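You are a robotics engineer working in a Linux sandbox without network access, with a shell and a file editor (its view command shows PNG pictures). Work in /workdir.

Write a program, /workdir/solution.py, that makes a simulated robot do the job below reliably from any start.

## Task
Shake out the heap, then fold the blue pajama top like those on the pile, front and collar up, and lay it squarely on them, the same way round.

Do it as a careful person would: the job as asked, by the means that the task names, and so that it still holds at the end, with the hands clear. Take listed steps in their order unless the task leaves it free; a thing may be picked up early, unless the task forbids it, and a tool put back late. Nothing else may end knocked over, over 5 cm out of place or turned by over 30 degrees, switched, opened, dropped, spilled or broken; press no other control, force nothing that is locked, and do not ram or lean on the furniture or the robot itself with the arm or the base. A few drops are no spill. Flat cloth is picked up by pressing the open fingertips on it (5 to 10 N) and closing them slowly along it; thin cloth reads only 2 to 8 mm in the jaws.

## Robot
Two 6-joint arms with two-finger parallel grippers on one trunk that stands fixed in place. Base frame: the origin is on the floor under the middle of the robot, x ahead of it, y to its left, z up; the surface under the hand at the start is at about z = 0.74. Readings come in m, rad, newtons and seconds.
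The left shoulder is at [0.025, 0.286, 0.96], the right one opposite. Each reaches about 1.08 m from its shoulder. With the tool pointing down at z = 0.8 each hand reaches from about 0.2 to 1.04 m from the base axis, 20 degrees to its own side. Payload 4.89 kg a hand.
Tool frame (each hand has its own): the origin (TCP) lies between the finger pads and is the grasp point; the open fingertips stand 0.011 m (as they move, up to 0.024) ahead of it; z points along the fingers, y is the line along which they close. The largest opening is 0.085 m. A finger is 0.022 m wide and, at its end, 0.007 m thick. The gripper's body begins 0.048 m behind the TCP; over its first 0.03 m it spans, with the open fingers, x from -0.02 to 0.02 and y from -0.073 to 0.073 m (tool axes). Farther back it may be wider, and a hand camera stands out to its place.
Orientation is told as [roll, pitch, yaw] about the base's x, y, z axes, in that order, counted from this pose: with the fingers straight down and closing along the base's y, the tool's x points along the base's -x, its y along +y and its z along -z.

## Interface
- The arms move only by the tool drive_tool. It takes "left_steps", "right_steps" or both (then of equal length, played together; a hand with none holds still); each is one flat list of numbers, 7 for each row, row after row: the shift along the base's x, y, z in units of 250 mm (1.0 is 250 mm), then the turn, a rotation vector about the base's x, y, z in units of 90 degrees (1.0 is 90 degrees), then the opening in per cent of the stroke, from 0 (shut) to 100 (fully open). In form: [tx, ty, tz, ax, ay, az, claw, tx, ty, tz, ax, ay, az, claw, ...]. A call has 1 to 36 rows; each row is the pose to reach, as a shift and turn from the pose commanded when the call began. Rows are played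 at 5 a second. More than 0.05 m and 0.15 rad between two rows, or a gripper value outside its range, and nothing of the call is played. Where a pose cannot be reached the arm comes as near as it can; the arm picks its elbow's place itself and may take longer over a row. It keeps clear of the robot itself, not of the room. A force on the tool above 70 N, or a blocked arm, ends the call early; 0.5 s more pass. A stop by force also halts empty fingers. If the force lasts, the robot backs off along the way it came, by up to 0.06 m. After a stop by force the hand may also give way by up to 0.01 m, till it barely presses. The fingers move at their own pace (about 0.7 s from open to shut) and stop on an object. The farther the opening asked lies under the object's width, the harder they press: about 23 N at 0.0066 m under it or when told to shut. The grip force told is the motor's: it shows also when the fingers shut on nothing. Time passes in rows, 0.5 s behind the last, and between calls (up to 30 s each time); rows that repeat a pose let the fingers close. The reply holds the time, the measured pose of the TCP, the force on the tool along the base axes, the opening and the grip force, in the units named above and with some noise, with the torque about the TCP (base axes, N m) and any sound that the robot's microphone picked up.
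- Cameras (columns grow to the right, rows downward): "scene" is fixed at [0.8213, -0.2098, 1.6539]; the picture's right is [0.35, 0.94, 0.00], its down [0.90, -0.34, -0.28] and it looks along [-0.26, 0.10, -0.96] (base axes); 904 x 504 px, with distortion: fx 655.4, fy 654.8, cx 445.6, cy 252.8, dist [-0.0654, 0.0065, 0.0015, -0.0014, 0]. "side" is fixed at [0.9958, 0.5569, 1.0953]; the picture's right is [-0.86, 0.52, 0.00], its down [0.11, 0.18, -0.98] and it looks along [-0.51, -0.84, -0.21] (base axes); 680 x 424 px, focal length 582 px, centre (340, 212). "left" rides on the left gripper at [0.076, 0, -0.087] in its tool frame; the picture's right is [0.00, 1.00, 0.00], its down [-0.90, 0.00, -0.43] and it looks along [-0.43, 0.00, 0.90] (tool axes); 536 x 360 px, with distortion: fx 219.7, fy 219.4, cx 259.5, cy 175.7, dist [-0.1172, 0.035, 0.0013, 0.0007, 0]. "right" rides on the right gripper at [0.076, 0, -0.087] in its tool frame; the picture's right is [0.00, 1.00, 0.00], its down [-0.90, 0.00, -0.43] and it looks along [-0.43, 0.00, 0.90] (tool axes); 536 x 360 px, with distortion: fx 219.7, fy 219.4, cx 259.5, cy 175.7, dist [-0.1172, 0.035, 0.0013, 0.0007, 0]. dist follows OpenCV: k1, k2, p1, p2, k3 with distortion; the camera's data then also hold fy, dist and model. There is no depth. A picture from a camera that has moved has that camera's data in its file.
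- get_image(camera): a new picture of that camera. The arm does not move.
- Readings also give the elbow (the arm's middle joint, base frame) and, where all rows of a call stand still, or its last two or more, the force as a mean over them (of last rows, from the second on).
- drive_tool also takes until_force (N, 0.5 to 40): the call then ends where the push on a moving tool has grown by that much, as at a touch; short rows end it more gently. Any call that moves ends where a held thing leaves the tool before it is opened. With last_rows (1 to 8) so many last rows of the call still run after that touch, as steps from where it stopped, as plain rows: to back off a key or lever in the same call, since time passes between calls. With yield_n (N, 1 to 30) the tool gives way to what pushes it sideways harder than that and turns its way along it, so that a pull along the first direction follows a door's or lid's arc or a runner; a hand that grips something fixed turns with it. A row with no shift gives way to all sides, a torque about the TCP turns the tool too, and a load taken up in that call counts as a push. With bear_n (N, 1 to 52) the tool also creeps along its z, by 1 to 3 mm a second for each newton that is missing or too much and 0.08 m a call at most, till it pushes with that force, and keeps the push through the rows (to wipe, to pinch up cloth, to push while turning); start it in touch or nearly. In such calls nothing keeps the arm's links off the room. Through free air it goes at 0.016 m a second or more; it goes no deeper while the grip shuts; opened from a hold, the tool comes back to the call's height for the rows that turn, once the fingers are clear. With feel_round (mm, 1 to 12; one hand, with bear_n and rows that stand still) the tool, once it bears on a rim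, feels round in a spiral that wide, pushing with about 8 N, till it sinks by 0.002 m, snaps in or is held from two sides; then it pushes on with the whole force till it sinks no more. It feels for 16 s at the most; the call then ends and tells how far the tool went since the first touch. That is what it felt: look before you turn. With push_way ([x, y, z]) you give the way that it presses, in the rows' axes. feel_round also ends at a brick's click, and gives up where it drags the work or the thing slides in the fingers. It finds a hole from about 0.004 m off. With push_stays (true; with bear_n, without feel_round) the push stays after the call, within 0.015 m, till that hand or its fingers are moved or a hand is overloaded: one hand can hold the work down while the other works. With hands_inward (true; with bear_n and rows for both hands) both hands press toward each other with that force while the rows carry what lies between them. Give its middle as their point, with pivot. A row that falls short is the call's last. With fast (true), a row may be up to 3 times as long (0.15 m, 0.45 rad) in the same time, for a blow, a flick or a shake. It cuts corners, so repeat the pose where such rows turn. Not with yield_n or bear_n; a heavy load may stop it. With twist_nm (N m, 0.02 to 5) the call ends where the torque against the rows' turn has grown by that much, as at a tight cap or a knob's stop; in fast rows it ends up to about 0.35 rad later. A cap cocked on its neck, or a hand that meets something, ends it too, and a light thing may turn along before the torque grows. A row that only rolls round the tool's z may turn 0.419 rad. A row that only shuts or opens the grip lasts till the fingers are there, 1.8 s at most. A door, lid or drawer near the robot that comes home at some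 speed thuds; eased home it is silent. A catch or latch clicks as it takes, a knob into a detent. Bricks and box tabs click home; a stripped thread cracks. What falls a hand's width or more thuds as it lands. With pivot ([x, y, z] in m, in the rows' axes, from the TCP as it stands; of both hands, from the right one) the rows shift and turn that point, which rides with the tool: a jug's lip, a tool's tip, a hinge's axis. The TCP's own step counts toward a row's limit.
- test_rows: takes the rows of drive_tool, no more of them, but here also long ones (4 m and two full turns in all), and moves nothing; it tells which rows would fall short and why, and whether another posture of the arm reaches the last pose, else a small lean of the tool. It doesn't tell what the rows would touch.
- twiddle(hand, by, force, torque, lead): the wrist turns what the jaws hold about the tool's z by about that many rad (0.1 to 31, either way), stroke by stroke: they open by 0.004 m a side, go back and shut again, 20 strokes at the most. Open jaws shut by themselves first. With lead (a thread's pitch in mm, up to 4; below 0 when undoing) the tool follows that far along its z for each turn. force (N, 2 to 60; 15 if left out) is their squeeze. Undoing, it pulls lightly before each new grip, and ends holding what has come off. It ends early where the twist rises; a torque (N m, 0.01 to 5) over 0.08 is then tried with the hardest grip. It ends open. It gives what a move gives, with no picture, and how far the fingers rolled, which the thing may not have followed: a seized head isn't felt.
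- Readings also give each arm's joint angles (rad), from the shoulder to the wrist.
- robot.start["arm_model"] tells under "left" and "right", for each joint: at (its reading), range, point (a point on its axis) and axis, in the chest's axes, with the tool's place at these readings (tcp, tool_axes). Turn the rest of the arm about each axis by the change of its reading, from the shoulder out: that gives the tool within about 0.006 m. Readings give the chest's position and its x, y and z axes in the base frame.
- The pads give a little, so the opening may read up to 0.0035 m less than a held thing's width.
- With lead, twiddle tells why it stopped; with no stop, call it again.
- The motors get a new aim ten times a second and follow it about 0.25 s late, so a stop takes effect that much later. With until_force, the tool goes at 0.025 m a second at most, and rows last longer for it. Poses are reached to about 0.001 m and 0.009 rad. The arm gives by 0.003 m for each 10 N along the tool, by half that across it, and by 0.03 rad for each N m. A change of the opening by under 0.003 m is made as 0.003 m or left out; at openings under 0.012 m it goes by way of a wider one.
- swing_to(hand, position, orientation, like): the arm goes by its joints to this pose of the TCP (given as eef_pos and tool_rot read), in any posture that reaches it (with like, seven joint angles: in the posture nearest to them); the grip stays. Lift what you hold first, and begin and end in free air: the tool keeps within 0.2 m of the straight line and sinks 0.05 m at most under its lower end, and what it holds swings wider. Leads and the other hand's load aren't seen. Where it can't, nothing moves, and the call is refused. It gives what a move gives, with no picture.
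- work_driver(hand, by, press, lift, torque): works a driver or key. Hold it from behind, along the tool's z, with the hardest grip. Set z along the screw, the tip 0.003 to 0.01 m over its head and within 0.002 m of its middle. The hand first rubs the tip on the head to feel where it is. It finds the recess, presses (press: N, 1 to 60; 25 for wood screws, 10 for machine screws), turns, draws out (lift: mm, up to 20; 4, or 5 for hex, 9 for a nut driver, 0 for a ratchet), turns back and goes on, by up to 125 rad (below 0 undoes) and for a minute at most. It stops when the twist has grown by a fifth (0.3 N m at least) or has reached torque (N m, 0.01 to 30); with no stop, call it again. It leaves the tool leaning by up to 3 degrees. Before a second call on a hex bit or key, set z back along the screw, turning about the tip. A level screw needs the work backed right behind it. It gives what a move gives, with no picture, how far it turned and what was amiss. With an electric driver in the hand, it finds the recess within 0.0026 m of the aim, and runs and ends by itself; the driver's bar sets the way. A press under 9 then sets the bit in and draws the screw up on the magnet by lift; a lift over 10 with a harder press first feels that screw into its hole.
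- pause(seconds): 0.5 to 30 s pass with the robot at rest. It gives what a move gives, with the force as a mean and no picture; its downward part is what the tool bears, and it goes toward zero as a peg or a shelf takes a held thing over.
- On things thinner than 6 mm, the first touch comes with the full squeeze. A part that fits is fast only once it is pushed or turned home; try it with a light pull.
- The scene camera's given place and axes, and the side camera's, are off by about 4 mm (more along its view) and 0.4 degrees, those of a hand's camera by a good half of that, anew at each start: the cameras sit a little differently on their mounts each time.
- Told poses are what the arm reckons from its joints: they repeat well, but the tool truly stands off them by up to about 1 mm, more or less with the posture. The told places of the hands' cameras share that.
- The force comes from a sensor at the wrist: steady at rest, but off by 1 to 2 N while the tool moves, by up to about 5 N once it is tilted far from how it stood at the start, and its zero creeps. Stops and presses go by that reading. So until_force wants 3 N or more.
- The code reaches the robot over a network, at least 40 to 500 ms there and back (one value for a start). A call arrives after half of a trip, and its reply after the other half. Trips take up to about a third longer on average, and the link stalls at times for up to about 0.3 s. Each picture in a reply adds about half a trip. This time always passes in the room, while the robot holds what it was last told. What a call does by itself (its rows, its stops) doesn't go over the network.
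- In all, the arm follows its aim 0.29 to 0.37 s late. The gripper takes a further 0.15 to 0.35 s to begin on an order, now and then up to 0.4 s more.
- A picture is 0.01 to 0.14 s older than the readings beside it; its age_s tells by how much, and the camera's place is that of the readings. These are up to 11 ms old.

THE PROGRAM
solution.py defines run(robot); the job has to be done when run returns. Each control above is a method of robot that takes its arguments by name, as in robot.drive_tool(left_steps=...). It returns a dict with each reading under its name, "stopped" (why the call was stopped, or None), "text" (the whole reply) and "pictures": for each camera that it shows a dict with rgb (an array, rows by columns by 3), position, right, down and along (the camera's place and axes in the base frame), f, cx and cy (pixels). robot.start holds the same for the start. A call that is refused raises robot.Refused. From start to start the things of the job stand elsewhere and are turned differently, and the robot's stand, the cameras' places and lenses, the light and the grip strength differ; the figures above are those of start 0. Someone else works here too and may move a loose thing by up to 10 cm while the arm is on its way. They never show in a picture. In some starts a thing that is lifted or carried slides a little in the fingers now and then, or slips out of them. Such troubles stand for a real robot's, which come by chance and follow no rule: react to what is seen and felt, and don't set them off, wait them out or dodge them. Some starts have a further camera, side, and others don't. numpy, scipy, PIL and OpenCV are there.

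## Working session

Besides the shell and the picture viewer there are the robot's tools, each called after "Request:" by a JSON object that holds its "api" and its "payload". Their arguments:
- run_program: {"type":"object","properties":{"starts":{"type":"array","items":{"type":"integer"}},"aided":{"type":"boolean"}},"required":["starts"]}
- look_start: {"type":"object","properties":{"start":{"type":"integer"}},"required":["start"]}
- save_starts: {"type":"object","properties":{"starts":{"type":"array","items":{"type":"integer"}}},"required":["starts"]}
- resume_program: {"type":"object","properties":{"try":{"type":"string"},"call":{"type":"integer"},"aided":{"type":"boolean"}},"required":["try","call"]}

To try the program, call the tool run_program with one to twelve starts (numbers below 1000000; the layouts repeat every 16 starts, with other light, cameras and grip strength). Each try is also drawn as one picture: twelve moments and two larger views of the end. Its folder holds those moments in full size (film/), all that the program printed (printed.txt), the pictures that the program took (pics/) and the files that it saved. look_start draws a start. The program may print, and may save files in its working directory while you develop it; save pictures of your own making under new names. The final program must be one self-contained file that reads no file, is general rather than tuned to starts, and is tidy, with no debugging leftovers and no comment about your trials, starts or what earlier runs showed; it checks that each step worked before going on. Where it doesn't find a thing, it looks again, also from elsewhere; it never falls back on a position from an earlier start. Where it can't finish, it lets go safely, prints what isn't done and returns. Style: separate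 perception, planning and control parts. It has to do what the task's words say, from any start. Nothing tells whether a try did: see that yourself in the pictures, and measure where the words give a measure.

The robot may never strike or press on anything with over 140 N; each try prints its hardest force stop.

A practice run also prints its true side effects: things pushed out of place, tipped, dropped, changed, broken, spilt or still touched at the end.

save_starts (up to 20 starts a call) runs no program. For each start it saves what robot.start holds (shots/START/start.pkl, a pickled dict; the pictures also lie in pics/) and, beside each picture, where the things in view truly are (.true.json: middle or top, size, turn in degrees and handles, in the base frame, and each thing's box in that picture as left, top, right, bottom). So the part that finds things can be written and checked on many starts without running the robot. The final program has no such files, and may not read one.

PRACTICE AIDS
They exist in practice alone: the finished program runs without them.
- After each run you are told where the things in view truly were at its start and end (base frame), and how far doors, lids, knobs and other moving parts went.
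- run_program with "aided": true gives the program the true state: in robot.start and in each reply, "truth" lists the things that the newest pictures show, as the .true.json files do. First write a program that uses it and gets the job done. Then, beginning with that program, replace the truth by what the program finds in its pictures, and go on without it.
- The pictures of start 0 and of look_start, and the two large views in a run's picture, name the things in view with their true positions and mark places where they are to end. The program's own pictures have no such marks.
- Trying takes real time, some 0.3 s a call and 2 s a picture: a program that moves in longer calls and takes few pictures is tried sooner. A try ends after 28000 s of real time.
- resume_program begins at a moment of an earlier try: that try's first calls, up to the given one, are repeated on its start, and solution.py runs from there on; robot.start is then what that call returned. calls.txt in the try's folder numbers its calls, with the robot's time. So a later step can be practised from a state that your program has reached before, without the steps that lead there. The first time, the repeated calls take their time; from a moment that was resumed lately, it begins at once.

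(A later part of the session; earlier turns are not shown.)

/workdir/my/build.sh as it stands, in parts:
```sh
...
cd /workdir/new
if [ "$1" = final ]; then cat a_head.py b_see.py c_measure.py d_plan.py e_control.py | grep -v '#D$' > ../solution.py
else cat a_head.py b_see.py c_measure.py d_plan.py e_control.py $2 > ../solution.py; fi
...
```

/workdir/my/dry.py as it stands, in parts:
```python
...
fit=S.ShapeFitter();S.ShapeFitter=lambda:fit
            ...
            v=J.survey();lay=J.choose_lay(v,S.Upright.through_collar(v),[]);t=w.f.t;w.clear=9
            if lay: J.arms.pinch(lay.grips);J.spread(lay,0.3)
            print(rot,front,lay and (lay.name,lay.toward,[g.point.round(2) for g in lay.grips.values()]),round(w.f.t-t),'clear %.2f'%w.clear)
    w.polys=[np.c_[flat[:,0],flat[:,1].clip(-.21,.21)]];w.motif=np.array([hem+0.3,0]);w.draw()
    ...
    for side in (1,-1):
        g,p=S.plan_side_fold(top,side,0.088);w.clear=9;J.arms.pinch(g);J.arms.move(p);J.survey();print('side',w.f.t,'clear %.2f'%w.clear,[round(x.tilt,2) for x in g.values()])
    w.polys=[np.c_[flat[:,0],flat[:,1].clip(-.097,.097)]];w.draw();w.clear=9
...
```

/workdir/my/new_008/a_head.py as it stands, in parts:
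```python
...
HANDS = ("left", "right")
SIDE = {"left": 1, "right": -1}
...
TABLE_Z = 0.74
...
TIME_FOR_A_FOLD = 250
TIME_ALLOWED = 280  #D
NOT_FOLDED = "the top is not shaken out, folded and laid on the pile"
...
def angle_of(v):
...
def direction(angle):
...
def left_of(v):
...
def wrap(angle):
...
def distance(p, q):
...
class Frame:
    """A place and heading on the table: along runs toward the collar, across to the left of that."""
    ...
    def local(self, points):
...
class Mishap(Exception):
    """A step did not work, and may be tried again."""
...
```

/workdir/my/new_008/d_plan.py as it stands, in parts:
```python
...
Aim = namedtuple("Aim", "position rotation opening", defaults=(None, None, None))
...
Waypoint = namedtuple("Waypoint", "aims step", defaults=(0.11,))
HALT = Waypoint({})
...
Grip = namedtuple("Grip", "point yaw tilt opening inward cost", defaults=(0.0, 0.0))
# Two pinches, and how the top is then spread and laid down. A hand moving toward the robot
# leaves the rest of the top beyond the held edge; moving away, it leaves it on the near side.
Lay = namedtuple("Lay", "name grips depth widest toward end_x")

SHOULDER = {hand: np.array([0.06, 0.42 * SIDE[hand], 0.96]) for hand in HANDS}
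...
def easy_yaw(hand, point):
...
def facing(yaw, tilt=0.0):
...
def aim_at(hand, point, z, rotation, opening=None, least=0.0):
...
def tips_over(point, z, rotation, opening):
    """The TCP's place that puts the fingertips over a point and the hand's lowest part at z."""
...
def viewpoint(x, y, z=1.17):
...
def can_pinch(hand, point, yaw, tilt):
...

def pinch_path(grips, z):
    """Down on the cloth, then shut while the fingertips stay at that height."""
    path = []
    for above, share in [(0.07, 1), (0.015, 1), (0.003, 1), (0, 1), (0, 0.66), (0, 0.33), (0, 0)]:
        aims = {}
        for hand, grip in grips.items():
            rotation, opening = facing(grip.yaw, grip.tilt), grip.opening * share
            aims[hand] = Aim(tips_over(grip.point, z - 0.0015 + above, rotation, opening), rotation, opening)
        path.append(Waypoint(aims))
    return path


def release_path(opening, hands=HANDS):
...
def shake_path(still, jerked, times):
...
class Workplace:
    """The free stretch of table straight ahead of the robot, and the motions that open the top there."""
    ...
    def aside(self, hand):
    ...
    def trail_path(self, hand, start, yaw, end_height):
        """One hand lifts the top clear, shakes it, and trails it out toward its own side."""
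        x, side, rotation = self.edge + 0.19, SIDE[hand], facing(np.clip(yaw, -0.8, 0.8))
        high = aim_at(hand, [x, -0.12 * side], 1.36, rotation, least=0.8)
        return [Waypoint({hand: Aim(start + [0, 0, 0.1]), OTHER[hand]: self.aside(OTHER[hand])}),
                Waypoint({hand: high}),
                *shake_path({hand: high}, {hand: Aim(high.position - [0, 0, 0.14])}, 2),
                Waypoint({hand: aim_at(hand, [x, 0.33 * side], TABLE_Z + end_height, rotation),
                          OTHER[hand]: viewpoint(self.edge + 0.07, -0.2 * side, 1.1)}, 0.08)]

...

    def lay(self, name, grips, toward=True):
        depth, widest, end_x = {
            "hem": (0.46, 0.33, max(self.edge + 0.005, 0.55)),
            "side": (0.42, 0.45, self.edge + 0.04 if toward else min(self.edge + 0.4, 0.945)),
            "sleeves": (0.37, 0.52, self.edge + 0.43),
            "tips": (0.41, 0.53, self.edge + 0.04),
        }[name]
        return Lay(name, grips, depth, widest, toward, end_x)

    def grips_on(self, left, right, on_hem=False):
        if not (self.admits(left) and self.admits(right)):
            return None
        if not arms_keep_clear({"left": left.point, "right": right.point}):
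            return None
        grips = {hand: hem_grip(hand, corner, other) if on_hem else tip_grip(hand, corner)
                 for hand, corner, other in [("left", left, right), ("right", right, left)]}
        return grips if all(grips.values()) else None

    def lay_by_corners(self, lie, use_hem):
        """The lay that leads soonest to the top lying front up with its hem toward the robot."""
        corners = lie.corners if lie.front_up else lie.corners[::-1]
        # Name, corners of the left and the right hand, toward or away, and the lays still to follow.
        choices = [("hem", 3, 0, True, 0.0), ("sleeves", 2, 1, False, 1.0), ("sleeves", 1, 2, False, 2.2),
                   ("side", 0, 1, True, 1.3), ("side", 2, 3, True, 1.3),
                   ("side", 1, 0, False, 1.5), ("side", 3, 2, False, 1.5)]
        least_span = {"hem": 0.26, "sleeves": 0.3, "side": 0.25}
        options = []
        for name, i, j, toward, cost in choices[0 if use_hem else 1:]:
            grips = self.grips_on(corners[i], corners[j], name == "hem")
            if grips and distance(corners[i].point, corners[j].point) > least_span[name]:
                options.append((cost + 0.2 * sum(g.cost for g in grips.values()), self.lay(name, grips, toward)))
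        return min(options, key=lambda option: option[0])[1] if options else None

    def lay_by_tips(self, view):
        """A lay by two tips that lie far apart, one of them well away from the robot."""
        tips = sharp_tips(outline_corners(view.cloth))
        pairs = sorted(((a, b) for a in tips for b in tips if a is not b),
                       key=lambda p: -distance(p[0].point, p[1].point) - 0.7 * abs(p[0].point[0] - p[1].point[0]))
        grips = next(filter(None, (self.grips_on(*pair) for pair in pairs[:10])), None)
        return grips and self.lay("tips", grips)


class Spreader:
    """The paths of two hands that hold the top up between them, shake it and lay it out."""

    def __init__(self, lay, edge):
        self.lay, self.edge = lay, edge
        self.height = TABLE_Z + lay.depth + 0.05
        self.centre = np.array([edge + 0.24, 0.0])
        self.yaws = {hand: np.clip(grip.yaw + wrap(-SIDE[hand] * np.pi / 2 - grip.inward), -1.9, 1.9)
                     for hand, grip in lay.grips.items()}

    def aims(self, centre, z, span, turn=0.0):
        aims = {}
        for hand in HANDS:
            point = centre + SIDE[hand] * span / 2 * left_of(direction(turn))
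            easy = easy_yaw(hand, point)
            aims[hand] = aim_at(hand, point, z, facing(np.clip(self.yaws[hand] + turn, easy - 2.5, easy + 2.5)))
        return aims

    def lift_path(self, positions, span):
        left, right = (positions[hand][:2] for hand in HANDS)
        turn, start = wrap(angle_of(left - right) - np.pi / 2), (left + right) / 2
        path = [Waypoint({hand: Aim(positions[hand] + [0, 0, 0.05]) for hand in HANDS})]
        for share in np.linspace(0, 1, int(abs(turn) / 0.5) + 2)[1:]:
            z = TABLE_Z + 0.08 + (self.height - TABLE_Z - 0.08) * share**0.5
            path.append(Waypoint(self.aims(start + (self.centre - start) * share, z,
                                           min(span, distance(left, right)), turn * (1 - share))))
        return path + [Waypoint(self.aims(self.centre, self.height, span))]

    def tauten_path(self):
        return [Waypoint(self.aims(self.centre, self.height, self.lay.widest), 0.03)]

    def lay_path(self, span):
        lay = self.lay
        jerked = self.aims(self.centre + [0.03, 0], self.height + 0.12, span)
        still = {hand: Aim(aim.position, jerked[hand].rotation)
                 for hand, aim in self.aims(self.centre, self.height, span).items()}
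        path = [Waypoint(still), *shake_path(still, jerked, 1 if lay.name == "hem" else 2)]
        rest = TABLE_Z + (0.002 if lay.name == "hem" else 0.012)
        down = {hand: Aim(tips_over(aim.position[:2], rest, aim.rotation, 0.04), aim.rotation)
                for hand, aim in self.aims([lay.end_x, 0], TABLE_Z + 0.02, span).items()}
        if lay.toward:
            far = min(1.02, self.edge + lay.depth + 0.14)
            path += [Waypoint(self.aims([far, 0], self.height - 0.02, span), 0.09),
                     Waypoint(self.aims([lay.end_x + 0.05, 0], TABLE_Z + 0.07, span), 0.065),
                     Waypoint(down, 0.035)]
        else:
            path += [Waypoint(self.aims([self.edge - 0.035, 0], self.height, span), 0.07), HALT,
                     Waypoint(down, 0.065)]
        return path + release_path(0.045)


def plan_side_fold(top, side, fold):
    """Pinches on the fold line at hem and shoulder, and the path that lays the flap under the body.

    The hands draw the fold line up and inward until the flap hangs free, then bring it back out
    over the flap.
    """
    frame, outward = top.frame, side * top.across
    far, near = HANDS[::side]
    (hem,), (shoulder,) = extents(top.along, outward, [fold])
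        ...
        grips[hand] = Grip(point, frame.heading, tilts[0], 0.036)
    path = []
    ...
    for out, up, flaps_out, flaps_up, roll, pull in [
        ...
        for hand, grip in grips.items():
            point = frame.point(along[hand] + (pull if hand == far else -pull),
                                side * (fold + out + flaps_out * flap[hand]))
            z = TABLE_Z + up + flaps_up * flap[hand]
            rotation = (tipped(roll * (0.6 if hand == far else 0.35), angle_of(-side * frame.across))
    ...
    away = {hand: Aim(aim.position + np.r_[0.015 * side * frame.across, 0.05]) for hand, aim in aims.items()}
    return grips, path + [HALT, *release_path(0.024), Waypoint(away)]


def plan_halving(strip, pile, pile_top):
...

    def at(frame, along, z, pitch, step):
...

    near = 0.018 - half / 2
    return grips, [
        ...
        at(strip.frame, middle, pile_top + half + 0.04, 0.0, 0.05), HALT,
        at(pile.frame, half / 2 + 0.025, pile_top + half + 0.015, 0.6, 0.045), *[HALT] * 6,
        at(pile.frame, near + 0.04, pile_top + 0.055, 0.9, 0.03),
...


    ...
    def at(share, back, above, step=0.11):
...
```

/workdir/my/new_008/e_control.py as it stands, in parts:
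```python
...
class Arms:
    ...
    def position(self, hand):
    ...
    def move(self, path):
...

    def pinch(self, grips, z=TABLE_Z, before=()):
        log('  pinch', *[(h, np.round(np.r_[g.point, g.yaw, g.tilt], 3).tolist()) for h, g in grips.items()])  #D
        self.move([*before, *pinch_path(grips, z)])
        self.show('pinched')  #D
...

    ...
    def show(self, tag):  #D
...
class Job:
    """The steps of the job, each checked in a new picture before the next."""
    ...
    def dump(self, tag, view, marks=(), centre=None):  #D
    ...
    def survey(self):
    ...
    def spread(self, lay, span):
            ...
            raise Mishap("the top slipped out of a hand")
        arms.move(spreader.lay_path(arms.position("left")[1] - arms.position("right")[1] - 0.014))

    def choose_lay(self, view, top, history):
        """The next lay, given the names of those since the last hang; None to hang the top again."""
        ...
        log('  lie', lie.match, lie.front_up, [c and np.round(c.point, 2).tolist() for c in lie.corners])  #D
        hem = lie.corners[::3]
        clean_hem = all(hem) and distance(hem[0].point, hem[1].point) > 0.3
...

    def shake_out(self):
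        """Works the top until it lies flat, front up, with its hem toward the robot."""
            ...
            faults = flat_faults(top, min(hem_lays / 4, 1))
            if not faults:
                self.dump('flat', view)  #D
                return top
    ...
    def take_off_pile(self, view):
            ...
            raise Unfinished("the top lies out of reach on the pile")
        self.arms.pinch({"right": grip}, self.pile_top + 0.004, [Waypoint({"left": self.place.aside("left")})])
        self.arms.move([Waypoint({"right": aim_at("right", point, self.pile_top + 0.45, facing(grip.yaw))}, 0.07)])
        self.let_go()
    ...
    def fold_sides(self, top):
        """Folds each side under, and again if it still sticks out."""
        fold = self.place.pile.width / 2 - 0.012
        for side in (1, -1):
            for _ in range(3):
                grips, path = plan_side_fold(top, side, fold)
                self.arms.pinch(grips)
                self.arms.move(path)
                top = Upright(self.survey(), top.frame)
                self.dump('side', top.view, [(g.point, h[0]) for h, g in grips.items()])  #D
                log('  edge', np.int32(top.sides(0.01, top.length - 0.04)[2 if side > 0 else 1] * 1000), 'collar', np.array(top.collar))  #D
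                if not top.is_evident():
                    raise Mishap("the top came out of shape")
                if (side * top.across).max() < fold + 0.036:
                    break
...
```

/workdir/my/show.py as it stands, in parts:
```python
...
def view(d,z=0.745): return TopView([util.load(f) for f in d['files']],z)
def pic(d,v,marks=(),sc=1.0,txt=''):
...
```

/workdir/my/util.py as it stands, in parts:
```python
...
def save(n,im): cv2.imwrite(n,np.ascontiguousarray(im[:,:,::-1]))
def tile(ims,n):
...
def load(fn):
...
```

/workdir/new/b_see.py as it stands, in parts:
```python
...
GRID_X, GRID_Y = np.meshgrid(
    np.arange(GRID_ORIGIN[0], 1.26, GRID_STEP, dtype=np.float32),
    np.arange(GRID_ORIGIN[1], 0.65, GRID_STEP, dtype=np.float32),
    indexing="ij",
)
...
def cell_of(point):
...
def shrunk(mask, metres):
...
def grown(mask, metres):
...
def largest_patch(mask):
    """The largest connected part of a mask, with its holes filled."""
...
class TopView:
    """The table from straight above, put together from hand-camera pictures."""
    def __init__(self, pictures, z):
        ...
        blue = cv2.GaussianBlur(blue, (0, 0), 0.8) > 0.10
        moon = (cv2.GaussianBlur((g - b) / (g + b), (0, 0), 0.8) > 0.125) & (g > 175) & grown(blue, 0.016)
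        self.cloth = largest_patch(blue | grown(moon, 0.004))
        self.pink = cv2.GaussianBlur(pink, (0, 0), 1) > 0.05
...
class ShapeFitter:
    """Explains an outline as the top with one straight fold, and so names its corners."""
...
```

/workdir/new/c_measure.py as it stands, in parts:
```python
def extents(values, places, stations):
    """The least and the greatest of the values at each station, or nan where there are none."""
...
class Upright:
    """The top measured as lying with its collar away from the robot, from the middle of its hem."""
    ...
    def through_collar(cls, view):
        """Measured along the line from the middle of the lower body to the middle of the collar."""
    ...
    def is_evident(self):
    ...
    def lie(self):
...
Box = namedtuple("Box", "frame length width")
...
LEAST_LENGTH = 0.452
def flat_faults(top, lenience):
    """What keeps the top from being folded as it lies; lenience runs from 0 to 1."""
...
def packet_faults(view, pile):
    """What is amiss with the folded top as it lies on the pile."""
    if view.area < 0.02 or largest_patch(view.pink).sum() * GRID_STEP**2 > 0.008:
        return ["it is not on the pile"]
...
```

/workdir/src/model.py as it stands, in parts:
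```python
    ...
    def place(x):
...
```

```bash
cd /workdir/new; python3 - <<'E'
import re
def sub(f,a,b,n=1):
    s=open(f).read();assert s.count(a)>=1,(f,a);open(f,'w').write(s.replace(a,b) if n==0 else s.replace(a,b,n))
def between(f,a,b,new):
    s=open(f).read();i=s.index(a);j=s.index(b,i);open(f,'w').write(s[:i]+new+s[j:])
s=open('c_measure.py').read().rstrip('\n')+'\n\n\n';open('c_measure.py','w').write(s)
f='d_plan.py'
sub(f,'''# leaves the rest of the top beyond the held edge; moving away, it leaves it on the near side.
Lay = namedtuple("Lay", "name grips depth widest toward end_x")''','''# leaves the rest of the top beyond the held edge; moving away, it leaves it on the near side.
# The slant is the angle by which the left hand is held above the right.
Lay = namedtuple("Lay", "name grips depth widest toward end_x slant")''')
sub(f,'''def pinch_path(grips, z):
    """Down on the cloth, then shut while the fingertips stay at that height."""
    path = []
    for above, share in [(0.07, 1), (0.015, 1), (0.003, 1), (0, 1), (0, 0.66), (0, 0.33), (0, 0)]:''','''def pinch_path(grips, z, slowly):
    """Down on the cloth, then shut while the fingertips stay at that height."""
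    path = []
    for above, share in [(0.07, 1), (0.015, 1), (0.003, 1), (0, 1), *[(0, 0.66), (0, 0.33)] * slowly, (0, 0)]:''')
sub(f,'[x, -0.12 * side], 1.36','[x, -0.17 * side], 1.35')
sub(f,'[x, 0.33 * side], TABLE_Z + end_height','[x, 0.38 * side], TABLE_Z + end_height')
sub(f,'viewpoint(self.edge + 0.07, -0.2 * side, 1.1)','viewpoint(self.edge + 0.07, -0.22 * side, 1.1)')
between(f,'    def lay(self, name','    def grips_on','''    def lay(self, name, grips, toward=True, slant=0.0):
        depth, widest, end_x = {
            "hem": (0.46, 0.33, max(self.edge + 0.005, 0.55)),
            "side": (0.42, 0.45, self.edge + 0.063 if toward else min(self.edge + 0.42, 0.955)),
            "sleeves": (0.37, 0.52, self.edge + 0.43),
            "tips": (0.45, 0.57, self.edge + 0.05),
        }[name]
        return Lay(name, grips, depth, widest, toward, end_x, slant)

''')
between(f,'    def lay_by_corners','    def lay_by_tips','''    def lay_by_corners(self, lie, avoided):
        """The lay that leads soonest to the top lying front up with its hem toward the robot."""
        corners = lie.corners if lie.front_up else lie.corners[::-1]
        # Name, corners of the left and the right hand, toward or away, slant, and the lays to follow.
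        # Held by one side, the top is slanted so that its hem hangs straight down.
        choices = [("hem", 3, 0, True, 0.0, 0.0),
                   ("sleeves", 2, 1, False, 0.0, 1.0), ("sleeves", 1, 2, False, 0.0, 2.2),
                   ("side", 0, 1, True, -0.32, 1.3), ("side", 2, 3, True, 0.32, 1.3),
                   ("side", 1, 0, False, 0.32, 1.4), ("side", 3, 2, False, -0.32, 1.4)]
        for hem, sleeve in (corners[0::2], corners[3::-2]):
            if hem and sleeve and distance(hem.point, sleeve.point) < 0.04:
                choices = [("tips", 3, 0, True, 0.0, 0.0), ("tips", 0, 3, True, 0.0, 0.0)]
        options = []
        for name, i, j, toward, slant, cost in choices:
            left, right = corners[i], corners[j]
            grips = self.grips_on(left, right, name == "hem")
            if grips and distance(left.point, right.point) > (0.3 if name == "sleeves" else 0.25):
                rolls_hem = name == "hem" and left_of(left.point - right.point) @ (left.inward + right.inward) > 0
                cost += 2.0 * rolls_hem + 2.0 * (name == avoided) + 0.2 * sum(g.cost for g in grips.values())
                options.append((cost, self.lay(name, grips, toward, slant)))
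        return min(options, key=lambda option: option[0])[1] if options else None

''')
between(f,'class Spreader','def plan_side_fold','''class Spreader:
    """The paths of two hands that hold the top up between them, shake it and lay it out."""

    def __init__(self, lay, edge):
        self.lay, self.edge = lay, edge
        self.height = TABLE_Z + lay.depth + 0.05
        self.centre = np.array([edge + 0.24, 0.12 * lay.slant])
        self.yaws = {hand: np.clip(grip.yaw + wrap(-SIDE[hand] * np.pi / 2 - grip.inward), -1.9, 1.9)
                     for hand, grip in lay.grips.items()}

    def aims(self, centre, z, span, turn=0.0, raised=1.0):
        """The hands a span apart, turned about the vertical, and with a share of the lay's slant."""
        aims, slant = {}, raised * self.lay.slant
        for hand in HANDS:
            half = SIDE[hand] * span / 2
            point = centre + half * np.cos(slant) * left_of(direction(turn))
            easy = easy_yaw(hand, point)
            rotation = facing(np.clip(self.yaws[hand] + turn, easy - 2.5, easy + 2.5))
            aims[hand] = aim_at(hand, point, z + half * np.sin(slant), rotation)
        return aims

    def lift_path(self, positions, span):
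        left, right = (positions[hand][:2] for hand in HANDS)
        turn, start = wrap(angle_of(left - right) - np.pi / 2), (left + right) / 2
        path = [Waypoint({hand: Aim(positions[hand] + [0, 0, 0.05]) for hand in HANDS})]
        for share in np.linspace(0, 1, int(abs(turn) / 0.5) + 2)[1:]:
            z = TABLE_Z + 0.08 + (self.height - TABLE_Z - 0.08) * share**0.5
            path.append(Waypoint(self.aims(start + (self.centre - start) * share, z,
                                           min(span, distance(left, right)), turn * (1 - share), share)))
        return path + [Waypoint(self.aims(self.centre, self.height, span))]

    def tauten_path(self):
        return [Waypoint(self.aims(self.centre, self.height, self.lay.widest), 0.03)]

    def lay_path(self, span):
        lay, y = self.lay, self.centre[1]
        jerked = self.aims(self.centre + [0.03, 0], self.height + 0.12, span)
        still = {hand: Aim(aim.position, jerked[hand].rotation)
                 for hand, aim in self.aims(self.centre, self.height, span).items()}
        path = [Waypoint(still), *shake_path(still, jerked, 1 if lay.name == "hem" else 2)]
        rest = TABLE_Z + (0.002 if lay.name == "hem" else 0.012)
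        turn = 0.35 * lay.slant * (1 if lay.toward else -1)
        down = {hand: Aim(tips_over(aim.position[:2], rest, aim.rotation, 0.04), aim.rotation)
                for hand, aim in self.aims([lay.end_x, y], TABLE_Z + 0.02, span, turn, 0.0).items()}
        if lay.toward:
            far = 1.02 - 0.06 * abs(lay.slant)
            path += [Waypoint(self.aims([far, y], self.height - 0.02, span), 0.09),
                     Waypoint(self.aims([lay.end_x + 0.05, y], TABLE_Z + 0.07, span, turn, 0.25), 0.065),
                     Waypoint(down, 0.035)]
        else:
            path += [Waypoint(self.aims([self.edge - 0.035, y], self.height, span), 0.07), HALT,
                     Waypoint(down, 0.065)]
        return path + release_path(0.045)


''')
between(f,'def plan_side_fold','    path = []\n    # Outward','''def fold_offsets(pile, side):
    """How far from the middle each hand folds a side: less at the shoulder, which spreads again."""
    far, near = HANDS[::side]
    return {far: pile.width / 2 - (0.016 if side > 0 else 0.021), near: pile.width / 2 - 0.007}


def side_grips(top, side, offsets):
    """Pinches on the fold line at shoulder and hem, or None if the shoulder is out of reach."""
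    grips = {}
    for hand, end, insets in zip(HANDS[::side], (1, 0), ([-0.028, -0.036, -0.044], [0.026])):
        edge = extents(top.along, side * top.across, [offsets[hand]])[end, 0]
        points = [top.frame.point(edge + inset, side * offsets[hand]) for inset in insets]
        grips[hand] = next((Grip(point, top.frame.heading, tilt, 0.036)
                            for point in points for tilt in np.arange(0, 0.66, 0.05)
                            if can_pinch(hand, point, top.frame.heading, tilt)), None)
    return grips if all(grips.values()) else None


def side_fold_path(top, side, grips):
    """The path that lays a side under the body.

    The hands draw the fold line up and inward until the flap hangs free, then bring it back out
    over the flap.
    """
    frame, outward = top.frame, side * top.across
    far, near = HANDS[::side]
    folds = {hand: side * frame.local(grip.point)[1] for hand, grip in grips.items()}
    flap = {far: np.clip(outward.max() - folds[far] + 0.01, 0.075, 0.14),
            near: np.clip(outward[top.along < 0.18].max() - folds[near] + 0.012, 0.06, 0.09)}
''')
sub(f,'''            point = frame.point(along[hand] + (pull if hand == far else -pull),
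                                side * (fold + out + flaps_out * flap[hand]))
''','''            point = (grip.point + (pull if hand == far else -pull) * frame.along
                     + side * (out + flaps_out * flap[hand]) * frame.across)
''')
sub(f,'    return grips, path + [HALT, *release_path(0.024), Waypoint(away)]','    return path + [HALT, *release_path(0.024), Waypoint(away)]')
sub(f,'near = 0.018 - half / 2','near = 0.009 - half / 2')
sub(f,'at(pile.frame, half / 2 + 0.025, pile_top','at(pile.frame, half / 2 + 0.018, pile_top')
f='e_control.py'
sub(f,'def pinch(self, grips, z=TABLE_Z, before=()):','def pinch(self, grips, z=TABLE_Z, before=(), slowly=False):')
sub(f,'*pinch_path(grips, z)]','*pinch_path(grips, z, slowly)]')
sub(f,'''        arms.move(spreader.lay_path(arms.position("left")[1] - arms.position("right")[1] - 0.014))''','''        arms.move(spreader.lay_path(min(distance(*map(arms.position, HANDS)) - 0.014, 0.52)))''')
between(f,'        hem = lie.corners[::3]','    def shake_out','''        if lie.match < min(0.72 + 0.035 * len(history), 0.86):
            return None
        avoided = history[-1] if history else None
        if avoided == "hem" and history[-2:] != ["hem", "hem"] and top.length > LEAST_LENGTH:
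            hem = lie.corners[::3]
            if all(hem) and distance(hem[0].point, hem[1].point) > 0.3:
                avoided = None
        lay = self.place.lay_by_corners(lie, avoided)
        if lay is None or history[-2:] == [lay.name] * 2:
            return None if history.count("tips") > 1 else self.place.lay_by_tips(view)
        return lay

''')
sub(f,'''            if not faults:
                self.dump('flat', view)  #D''','''            if not faults and all(side_grips(top, s, fold_offsets(self.place.pile, s)) for s in (1, -1)):
                self.dump('flat', view)  #D''')
sub(f,'''[Waypoint({"left": self.place.aside("left")})])
        self.arms.move([Waypoint({"right": aim_at("right", point, self.pile_top + 0.45''','''[Waypoint({"left": self.place.aside("left")})],
                        slowly=True)
        self.arms.move([Waypoint({"right": aim_at("right", point, self.pile_top + 0.45''')
between(f,'        fold = self.place.pile.width / 2 - 0.012','                top = Upright(self.survey(), top.frame)','''        for side in (1, -1):
            offsets = fold_offsets(self.place.pile, side)
            for _ in range(3):
                grips = side_grips(top, side, offsets)
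                if grips is None:
                    raise Mishap("the shoulder is out of reach")
                self.arms.pinch(grips, slowly=True)
                self.arms.move(side_fold_path(top, side, grips))
''')
sub(f,'(side * top.across).max() < fold + 0.036','(side * top.across).max() < self.place.pile.width / 2 + 0.024')
sub(f,'''        self.arms.pinch(grips)
        self.arms.move(path)''','''        self.arms.pinch(grips, slowly=True)
        self.arms.move(path)''')
E
cd /workdir; my/build.sh; cd my; cat > dec.py <<'E'
exec(open('/workdir/my/show.py').read())
exec(open('/workdir/new/e_control.py').read())
D=[d for f in sys.argv[1].split(',') for d in pickle.load(open('/workdir/my/%s.pkl'%f,'rb')) if d.get('tag','open')=='open' and d.get('last',1) not in (None,'mishap')]
J=Job.__new__(Job);J.fitter=ShapeFitter();ims=[]
for d in D:
    v=view(d);J.place=Workplace(d.get('edge',0.52),Box(Frame([0.8,-0.6],0),0.23,0.2))
    last=d.get('last','hang');h=[] if last=='hang' else [last[:-1]]
    top=Upright.through_collar(v);f=flat_faults(top,0.25)
    lay=J.choose_lay(v,top,h) if f else None
    ims.append(pic(d,v,[(g.point,k[0].upper()) for k,g in lay.grips.items()] if lay else [],sc=0.7,txt='> '+(lay.name+'-+'[lay.toward] if lay else 'HANG' if f else 'FLAT')))
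print(len(ims))
for k in range(0,len(ims),40): util.save('/workdir/my/m%d.png'%(k//40),util.tile(ims[k:k+40],8))
E
python3 dec.py set_008
```

```text
1371 ../solution.py
64
```

View /workdir/my/m0.png

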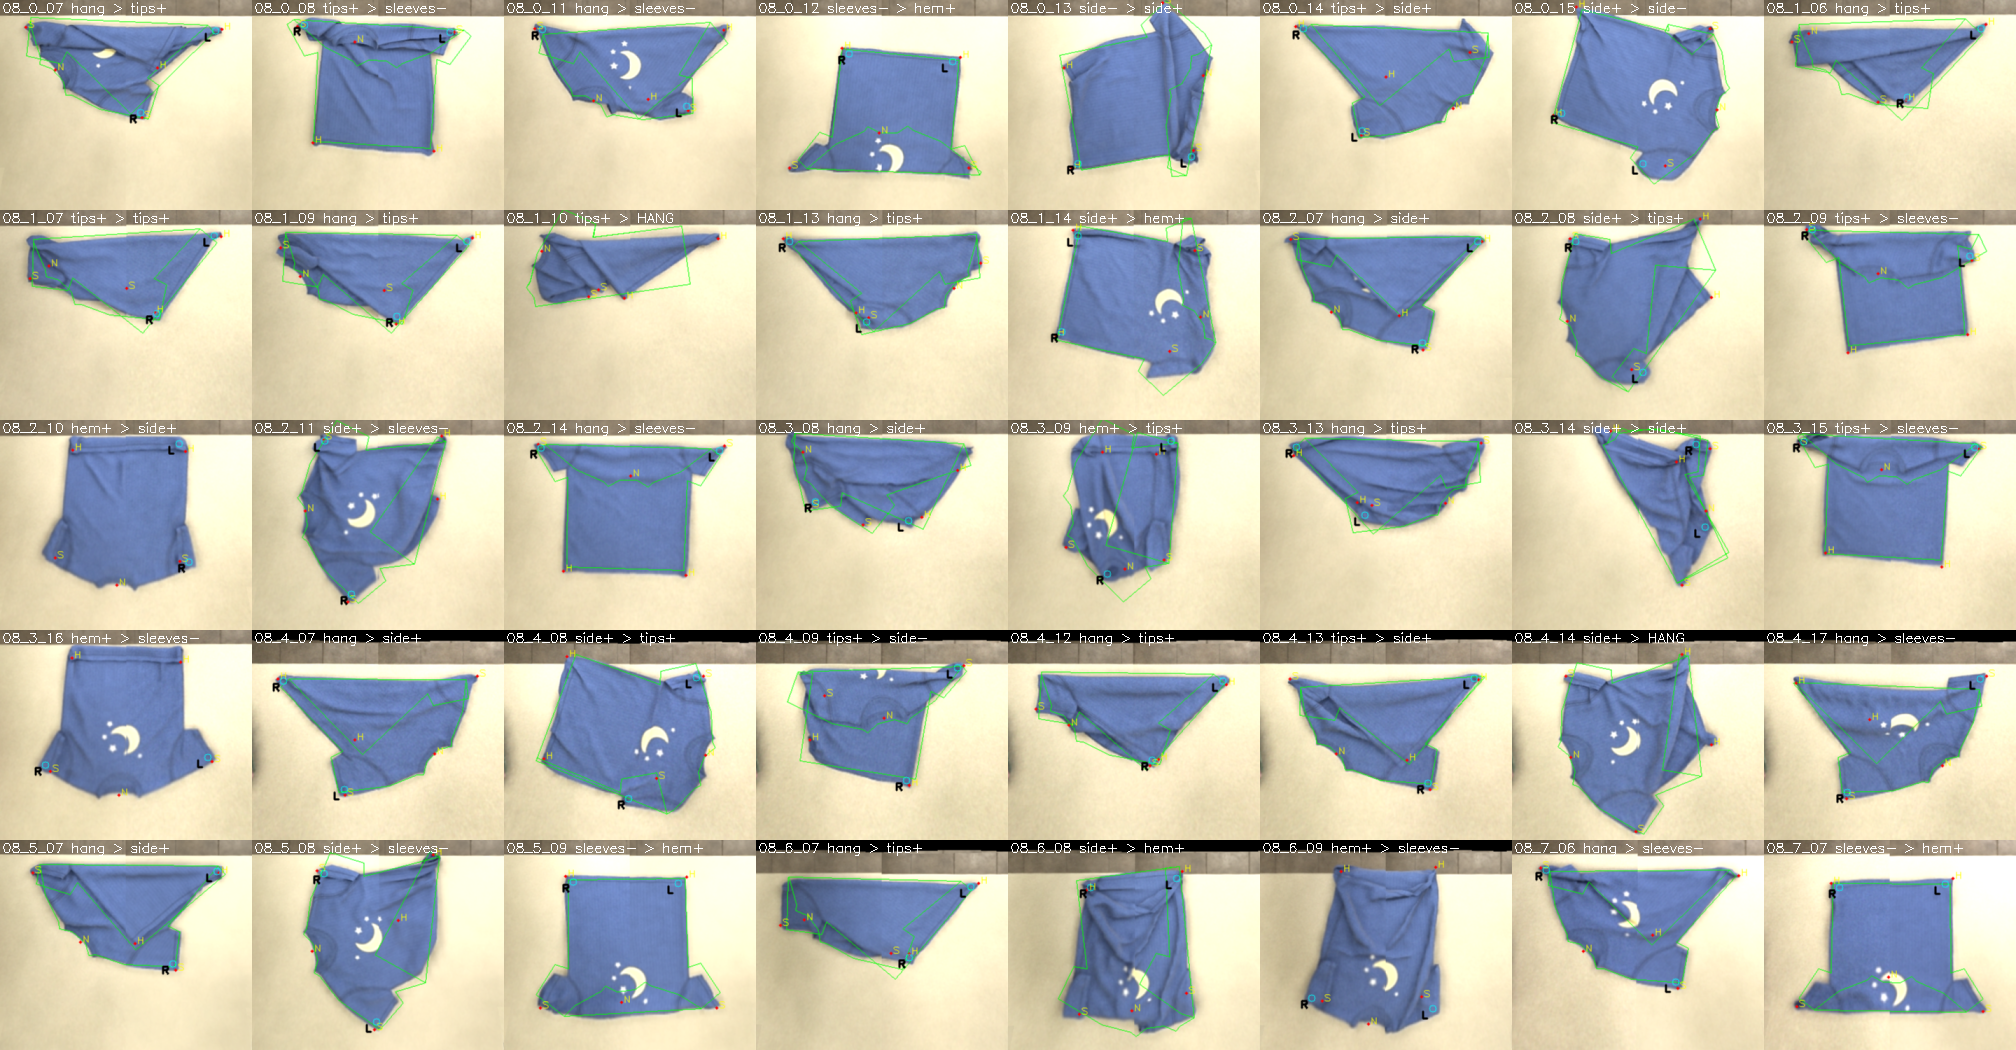

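View /workdir/my/m1.png

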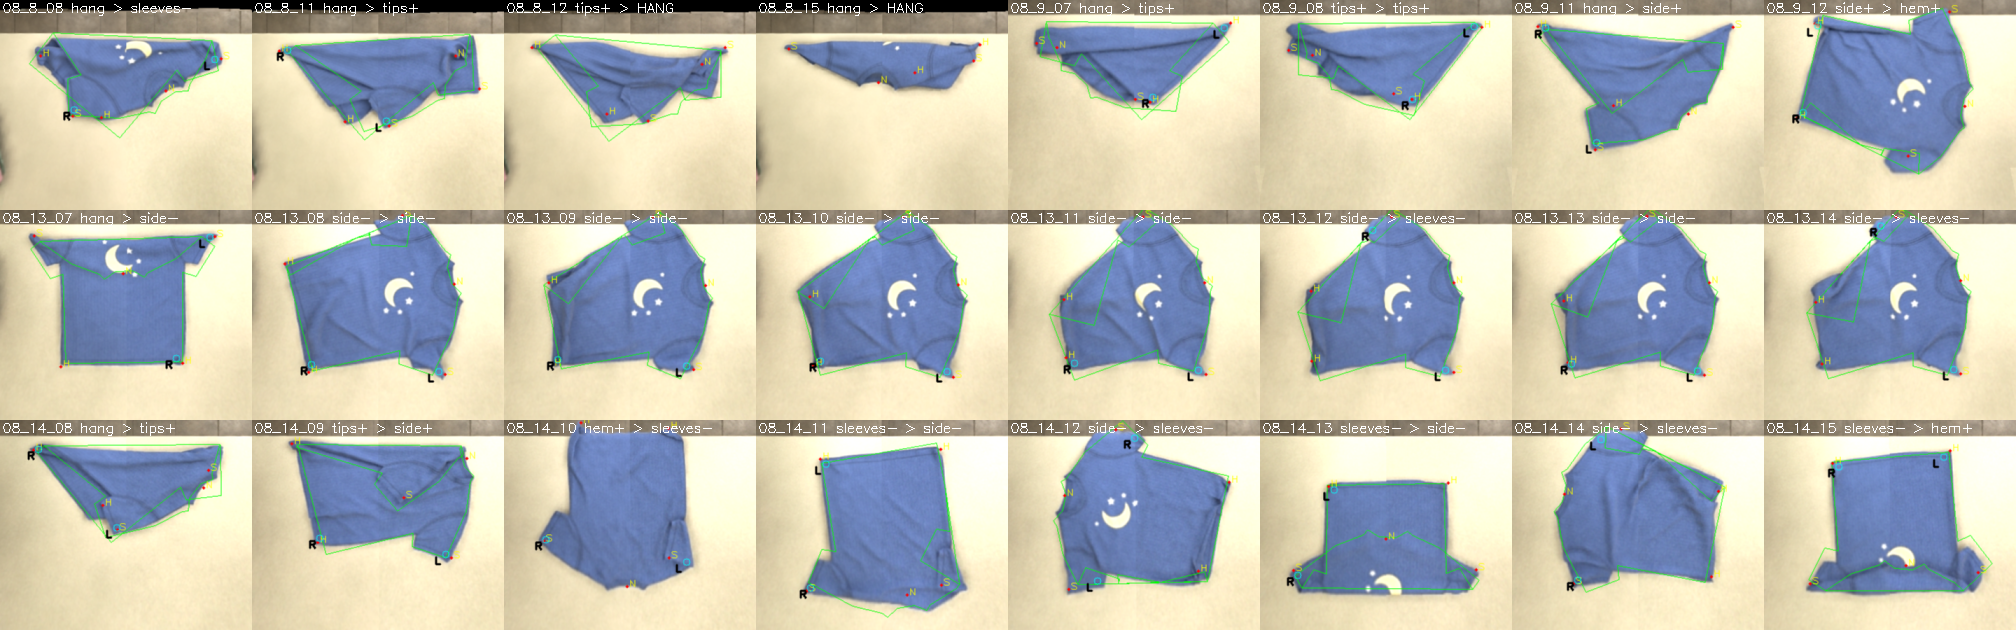

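```bash
cd /workdir/my; python3 - <<'E'
exec(open('/workdir/my/show.py').read())
F=ShapeFitter()
old=F.placed
def pl(x):
    r=old(x);F.last=(x,r[2]);return r
F.placed=pl
for d in pickle.load(open('/workdir/my/set_008.pkl','rb')):
    if d['name'] in('08_14_13','08_0_12','08_2_07','08_13_07','08_4_09','08_14_15','08_5_09','08_7_07','08_4_17','08_0_07'):
        v=view(d);L=F.fit(v);print(d['name'],round(v.motif_area*1e4,1),L.front_up,round(L.match,3),F.last[0].round(2),F.last[1].round(3))
E
sed -i 's/g,p=S.plan_side_fold(top,side,0.088)/g=S.side_grips(top,side,S.fold_offsets(J.place.pile,side));p=S.side_fold_path(top,side,g)/; s/(lay.name,lay.toward,/(lay.name,lay.toward,lay.slant,/; s/J.spread(lay,0.3)/J.spread(lay,0.3 if lay.name=="hem" else 0.37)/' dry.py; cd /workdir; time python3 my/dry.py o 0 4 2>&1 | tail -80
```

```text
08_0_07 10.6 True 0.812 [ 3.97  0.02  5.41 -0.09  0.01] [ 0.263  0.111 -0.275  0.018 -0.073]
08_0_12 27.0 True 0.939 [ 6.34  0.11 -0.1   0.05  0.  ] [-0.346 -0.024  0.008 -0.326 -0.021]
08_2_07 0.9 False 0.959 [ 3.92  0.05  5.51 -0.07  0.01] [ 0.226  0.061 -0.31  -0.009 -0.115]
08_4_09 4.0 True 0.86 [ 0.19  0.06  2.98 -0.08  0.  ] [-0.319 -0.015  0.085 -0.255  0.022]
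08_4_17 27.5 True 0.912 [ 2.4   0.06  0.71 -0.07 -0.01] [-0.003 -0.31   0.047  0.223 -0.121]
08_5_09 33.6 True 0.928 [0.05 0.15 0.01 0.03 0.01] [-0.39  -0.067 -0.041 -0.374 -0.067]
08_7_07 36.8 True 0.926 [-0.01  0.13 -0.    0.04 -0.  ] [-0.363 -0.034 -0.039 -0.366 -0.049]
08_13_07 31.7 True 0.928 [ 0.02  0.12  3.16 -0.04 -0.  ] [-0.356 -0.03  -0.021 -0.35  -0.038]
08_14_13 1.4 False 0.908 [-0.02  0.07  0.01  0.07  0.  ] [-0.296  0.034  0.025 -0.301  0.016]
08_14_15 25.4 True 0.932 [6.2  0.15 0.09 0.03 0.  ] [-0.368 -0.033 -0.077 -0.396 -0.068]
== 0 0.518 [ 0.73589778 -0.62538171] (0.22833369672298431, 0.20301246643066406) 7.3
hang 30.300000000000004
0 1 ('hem', True, 0.0, [array([0.56, 0.14]), array([ 0.56, -0.15])]) 11 clear 0.29
0 0 ('side', False, 0.32, [array([0.87, 0.24]), array([0.56, 0.15])]) 13 clear 0.25
1.57 1 ('hem', True, 0.0, [array([ 0.63, -0.22]), array([ 0.92, -0.22])]) 12 clear 0.21
-1.57 1 ('hem', True, 0.0, [array([0.93, 0.22]), array([0.63, 0.22])]) 12 clear 0.21
1.57 0 ('sleeves', False, 0.0, [array([1.02, 0.09]), array([0.54, 0.09])]) 13 clear 0.21
3.14 1 ('sleeves', False, 0.0, [array([0.68, 0.24]), array([ 0.68, -0.24])]) 12 clear 0.37
3.14 0 ('sleeves', False, 0.0, [array([0.68, 0.24]), array([ 0.68, -0.24])]) 12 clear 0.37
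0.6 1 ('sleeves', False, 0.0, [array([0.72, 0.25]), array([ 0.99, -0.15])]) 12 clear 0.33
2.4 1 ('side', True, 0.32, [array([ 0.54, -0.12]), array([ 0.84, -0.26])]) 13 clear 0.26
side 175.20000000000007 clear 0.22 [np.float64(0.35), np.float64(0.0)]
side 185.5000000000001 clear 0.22 [np.float64(0.35), np.float64(0.0)]
   push [ 1.    0.38 -0.23] -> [ 0.704 -0.244] 0.0 lean 0.10
['it is not on the pile'] 220.4000000000002 clear 0.19
   push [-1.    0.38  0.23] -> [ 0.748 -0.624] 0.23 lean 0.10
end 233.60000000000022 11.112784438
== 4 0.5680000000000001 [ 0.77478915 -0.29127154] (0.22897467017173767, 0.20310799777507782) 7.1
   push [-1.    0.18  0.  ] -> [ 0.815 -0.465] 0.16 lean 0.10
hang 38.60000000000001
0 1 ('hem', True, 0.0, [array([0.61, 0.15]), array([ 0.61, -0.15])]) 10 clear 0.29
0 0 ('side', False, -0.32, [array([ 0.61, -0.15]), array([ 0.92, -0.24])]) 13 clear 0.25
1.57 1 ('hem', True, 0.0, [array([ 0.68, -0.22]), array([ 0.97, -0.22])]) 12 clear 0.22
-1.57 1 ('hem', True, 0.0, [array([0.98, 0.22]), array([0.68, 0.22])]) 12 clear 0.22
1.57 0 ('side', False, 0.32, [array([0.59, 0.09]), array([ 0.68, -0.22])]) 12 clear 0.32
3.14 1 ('sleeves', False, 0.0, [array([0.73, 0.24]), array([ 0.73, -0.24])]) 12 clear 0.37
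3.14 0 ('sleeves', False, 0.0, [array([0.73, 0.24]), array([ 0.73, -0.24])]) 12 clear 0.37
0.6 1 ('sleeves', False, 0.0, [array([0.77, 0.25]), array([ 1.04, -0.15])]) 12 clear 0.37
2.4 1 ('side', True, 0.32, [array([ 0.59, -0.12]), array([ 0.89, -0.26])]) 13 clear 0.26
side 182.50000000000003 clear 0.19 [np.float64(0.45), np.float64(0.0)]
side 192.60000000000005 clear 0.19 [np.float64(0.45), np.float64(0.0)]
   push [ 1.    0.22 -0.16] -> [ 0.797 -0.245] 0.0 lean 0.10
   push [2.   0.06 0.  ] -> [ 0.732 -0.245] 0.0 lean 0.00
['it is not on the pile'] 232.60000000000014 clear 0.19
   push [0.   0.05 0.  ] -> [ 0.785 -0.245] 0.0 lean 0.10
   push [-1.    0.05  0.16] -> [ 0.788 -0.292] 0.16 lean 0.10
end 249.5000000000002 19.719037179
real	0m19.630s
user	0m18.893s
sys	0m0.920s
```

```bash
cd /workdir/my; python3 - <<'E'
exec(open('/workdir/my/show.py').read())
seen=set()
for d in pickle.load(open('/workdir/my/set_008.pkl','rb'))+pickle.load(open('/workdir/my/set.pkl','rb')):
    k=d['files'][0].split('/')[3]
    if k in seen and d['name']!='08_14_13': continue
    v=view(d)
    r,g,b=np.moveaxis(v.image+3,2,0);y=cv2.GaussianBlur((g-b)/(g+b),(0,0),0.8)
    if d['name']=='08_14_13':
        c=cell_of([0.935,0.01]);print((y[c[0]-18:c[0]+8:3,c[1]-20:c[1]+20:3]*100).astype(int));print(g[c[0]-18:c[0]+8:3,c[1]-20:c[1]+20:3].astype(int))
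    if v.motif_area<0.0025: continue
    seen.add(k)
    m=shrunk(v.motif,0.003)
    ring=grown(v.cloth,0.03)&~v.cloth&v.seen&(GRID_X>0.6)
    print(k,np.percentile(y[m],[10,50,90]).round(3),np.median(v.image[m],0).round(),'ring',np.percentile(y[ring],[50,99,100]).round(3))
E
```

```text
008_start0 [0.138 0.158 0.161] [263. 251. 181.] ring [0.08  0.087 0.095]
008_start1 [0.134 0.158 0.167] [241. 242. 174.] ring [0.082 0.093 0.098]
008_start2 [0.129 0.16  0.172] [255. 241. 173.] ring [0.08  0.093 0.096]
008_start3 [0.146 0.171 0.179] [220. 206. 144.] ring [0.083 0.098 0.104]
008_start4 [0.137 0.162 0.17 ] [265. 247. 176.] ring [0.079 0.097 0.104]
008_start5 [0.136 0.166 0.174] [266. 251. 177.] ring [0.083 0.099 0.103]
008_start6 [0.139 0.165 0.175] [241. 227. 161.] ring [0.083 0.106 0.112]
008_start7 [0.121 0.158 0.176] [266. 249. 182.] ring [0.078 0.092 0.098]
008_start9 [0.126 0.16  0.169] [260. 254. 184.] ring [0.081 0.095 0.101]
008_start13 [0.147 0.166 0.171] [272. 259. 184.] ring [0.081 0.095 0.099]
008_start14 [0.128 0.16  0.171] [272. 255. 184.] ring [0.079 0.093 0.097]
[[-16 -15 -15 -16 -16 -16 -16 -15 -16 -15 -17 -16 -16 -16]
 [-16 -16 -15 -16 -16 -16 -16 -15 -16 -16 -17 -16 -16 -16]
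 [-12 -16 -16 -16 -16 -15 -15 -16 -16 -16 -15 -16 -17 -16]
 [ -8 -15 -15 -14 -12 -10  -8  -9 -11 -15 -15 -16 -16 -16]
 [-10 -14  -9  -2   2   4   7   5   2  -4 -12 -15 -16 -16]
 [-12  -5   3   9  12  14  14  13  12   8   0 -10 -16 -16]
 [ -6   4  11  14  16  17  16  16  16  14   9   0 -14 -17]
 [  0   7  10  12  13  15  16  16  17  16  14   7  -6 -16]
 [ -3   0   0   1   5  10  13  16  16  17  16  12   0 -15]]
[[ 97  97 101  98 100 102  98 100 100 100 102 106  99 103]
 [ 96  97 101 101  98 101  97  99  99  99  99 102 105  99]
 [108  97 100 100  98 102 102  97  99 100 103 104 103  98]
 [135  98 100 100  95 101 106 104 103  96 106 102 104 102]
 [113  97 101 123 154 169 196 184 162 114 102 102 105 103]
 [ 96 106 162 213 233 237 236 237 239 214 142 100 100 104]
 [116 184 231 239 242 240 238 242 241 242 224 147  98 103]
 [166 225 229 229 239 244 241 241 242 244 245 213 119 102]
 [159 158 143 147 173 214 238 244 244 247 250 245 152 102]]
005_start10 [0.138 0.164 0.171] [265. 246. 176.] ring [0.078 0.094 0.101]
005_start11 [0.125 0.156 0.166] [266. 250. 181.] ring [0.075 0.095 0.1  ]
005_start3 [0.135 0.167 0.183] [236. 221. 160.] ring [0.079 0.099 0.103]
005_start6 [0.132 0.156 0.164] [254. 242. 176.] ring [0.082 0.105 0.109]
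005_start8 [0.145 0.167 0.173] [259. 243. 173.] ring [0.079 0.097 0.1  ]
005_start9 [0.118 0.157 0.173] [252. 237. 175.] ring [0.082 0.098 0.103]
```

```bash
cd /workdir/new; sed -i 's/> 0.125) & (g > 175) & grown(blue, 0.016)/> 0.13) \& (g > 175) \& grown(blue, 0.03)/; s/grown(moon, 0.004)/grown(moon, 0.008)/' b_see.py; sed -i 's/largest_patch(view.pink).sum() \* GRID_STEP\*\*2 > 0.008/(largest_patch(view.pink) \& view.pink).sum() * GRID_STEP**2 > 0.008/' c_measure.py; sed -i 's/^TIME_ALLOWED = 280  #D/TIME_ALLOWED = 330  #D/' a_head.py; cd ../my; python3 - <<'E'
exec(open('/workdir/my/show.py').read())
F=ShapeFitter()
for d in pickle.load(open('/workdir/my/set_008.pkl','rb')):
    if d['name'] in('08_14_13','08_0_12','08_2_07','08_4_09'):
        v=view(d);L=F.fit(v);print(d['name'],round(v.motif_area*1e4,1),L.front_up,round(L.match,3))
    if d['tag'] in('flat','side','strip'):
        v=view(d);t=Upright.through_collar(v);print(d['name'],d['tag'],t.is_evident(),np.round(t.collar,4),round(v.motif_area*1e4,1),flat_faults(t,0.25) if d['tag']=='flat' else '')
import glob
for s,n,o,h in [(5,'103',[0.716,-0.259],0.071),(7,'088',[0.709,-0.275],0.091),(9,'122',[0.716,-0.266],0.097)]:
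    v=TopView([util.load(f'/workdir/runs/008_start{s}/pics/{n}_right.png')],0.793);print(packet_faults(v,Box(Frame(o,h),0.228,0.204)),(largest_patch(v.pink)&v.pink).sum()*4e-6)
E
tail -9 /tmp/fk/log.txt; cd ..; my/build.sh
```

```text
08_0_12 29.4 True 0.94
08_2_07 0.9 False 0.959
08_2_15 flat True [ 0.4349 -0.     -0.0118  0.0015] 36.4 ['it is rucked up']
08_2_16 side True [ 0.4284 -0.      0.0928  0.002 ] 31.6 
08_2_17 side True [ 0.4213 -0.      0.0765  0.0018] 23.8 
08_4_09 6.6 True 0.855
08_5_10 flat True [ 0.4762 -0.      0.0106  0.0013] 32.1 []
08_5_11 side True [ 0.4756 -0.      0.0477  0.0017] 28.4 
08_5_12 side True [ 0.4705 -0.      0.0193  0.0026] 30.0 
08_6_10 flat True [ 0.4647 -0.      0.0487  0.0042] 31.3 []
08_7_08 flat True [ 0.4804 -0.      0.012   0.0015] 35.4 []
08_7_09 side True [ 0.4826 -0.      0.0997  0.0016] 27.7 
08_7_10 side True [ 0.4737 -0.      0.0601  0.0017] 34.0 
08_9_13 flat True [ 0.4602 -0.     -0.0681  0.0013] 34.6 []
08_9_14 side True [ 0.4736 -0.004  -0.0083  0.0017] 28.4 
08_9_15 side True [ 0.4678 -0.     -0.0228  0.0014] 29.0 
08_14_13 27.1 True 0.929
[] 0.0
[] 0.0
[] 0.0
  packet beyond [0.004, -0.006, -0.005, 0.009] sticks [0.011, 0.002, 0.005, 0.007] collar [0.127, -0.004, 0.094, 0.399] motif 33.32 fill 0.93 
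   R [-88, -91, -93, -96, -97, -100, -101, -104, -105, -107, -110, -111, -116, -117, -120, -121, -123] 
   L [88, 107, 104, 103, 103, 102, 101, 102, 101, 102, 101, 101, 100, 101, 100, 103, 102]
  packet beyond [0.009, -0.009, 0.001, 0.011] sticks [0.006, 0.001, 0.004, 0.011] collar [0.129, -0.0, 0.022, 0.469] motif 31.6 fill 0.921 
   R [-84, -89, -92, -95, -96, -99, -103, -104, -107, -110, -111, -114, -117, -120, -121, -124, -126] 
   L [98, 97, 98, 99, 100, 101, 102, 102, 103, 104, 105, 108, 109, 110, 109, 110, 113]
  packet beyond [0.004, -0.006, -0.001, 0.005] sticks [0.008, 0.001, 0.003, 0.003] collar [0.127, 0.012, -0.06, 0.337] motif 36.16 fill 0.93 
   R [-98, -97, -95, -94, -97, -98, -99, -103, -104, -105, -108, -109, -110, -114, -115, -114, -113] 
   L [96, 98, 99, 100, 99, 100, 101, 102, 102, 103, 106, 107, 108, 109, 108, 106, 105]
1371 ../solution.py
```

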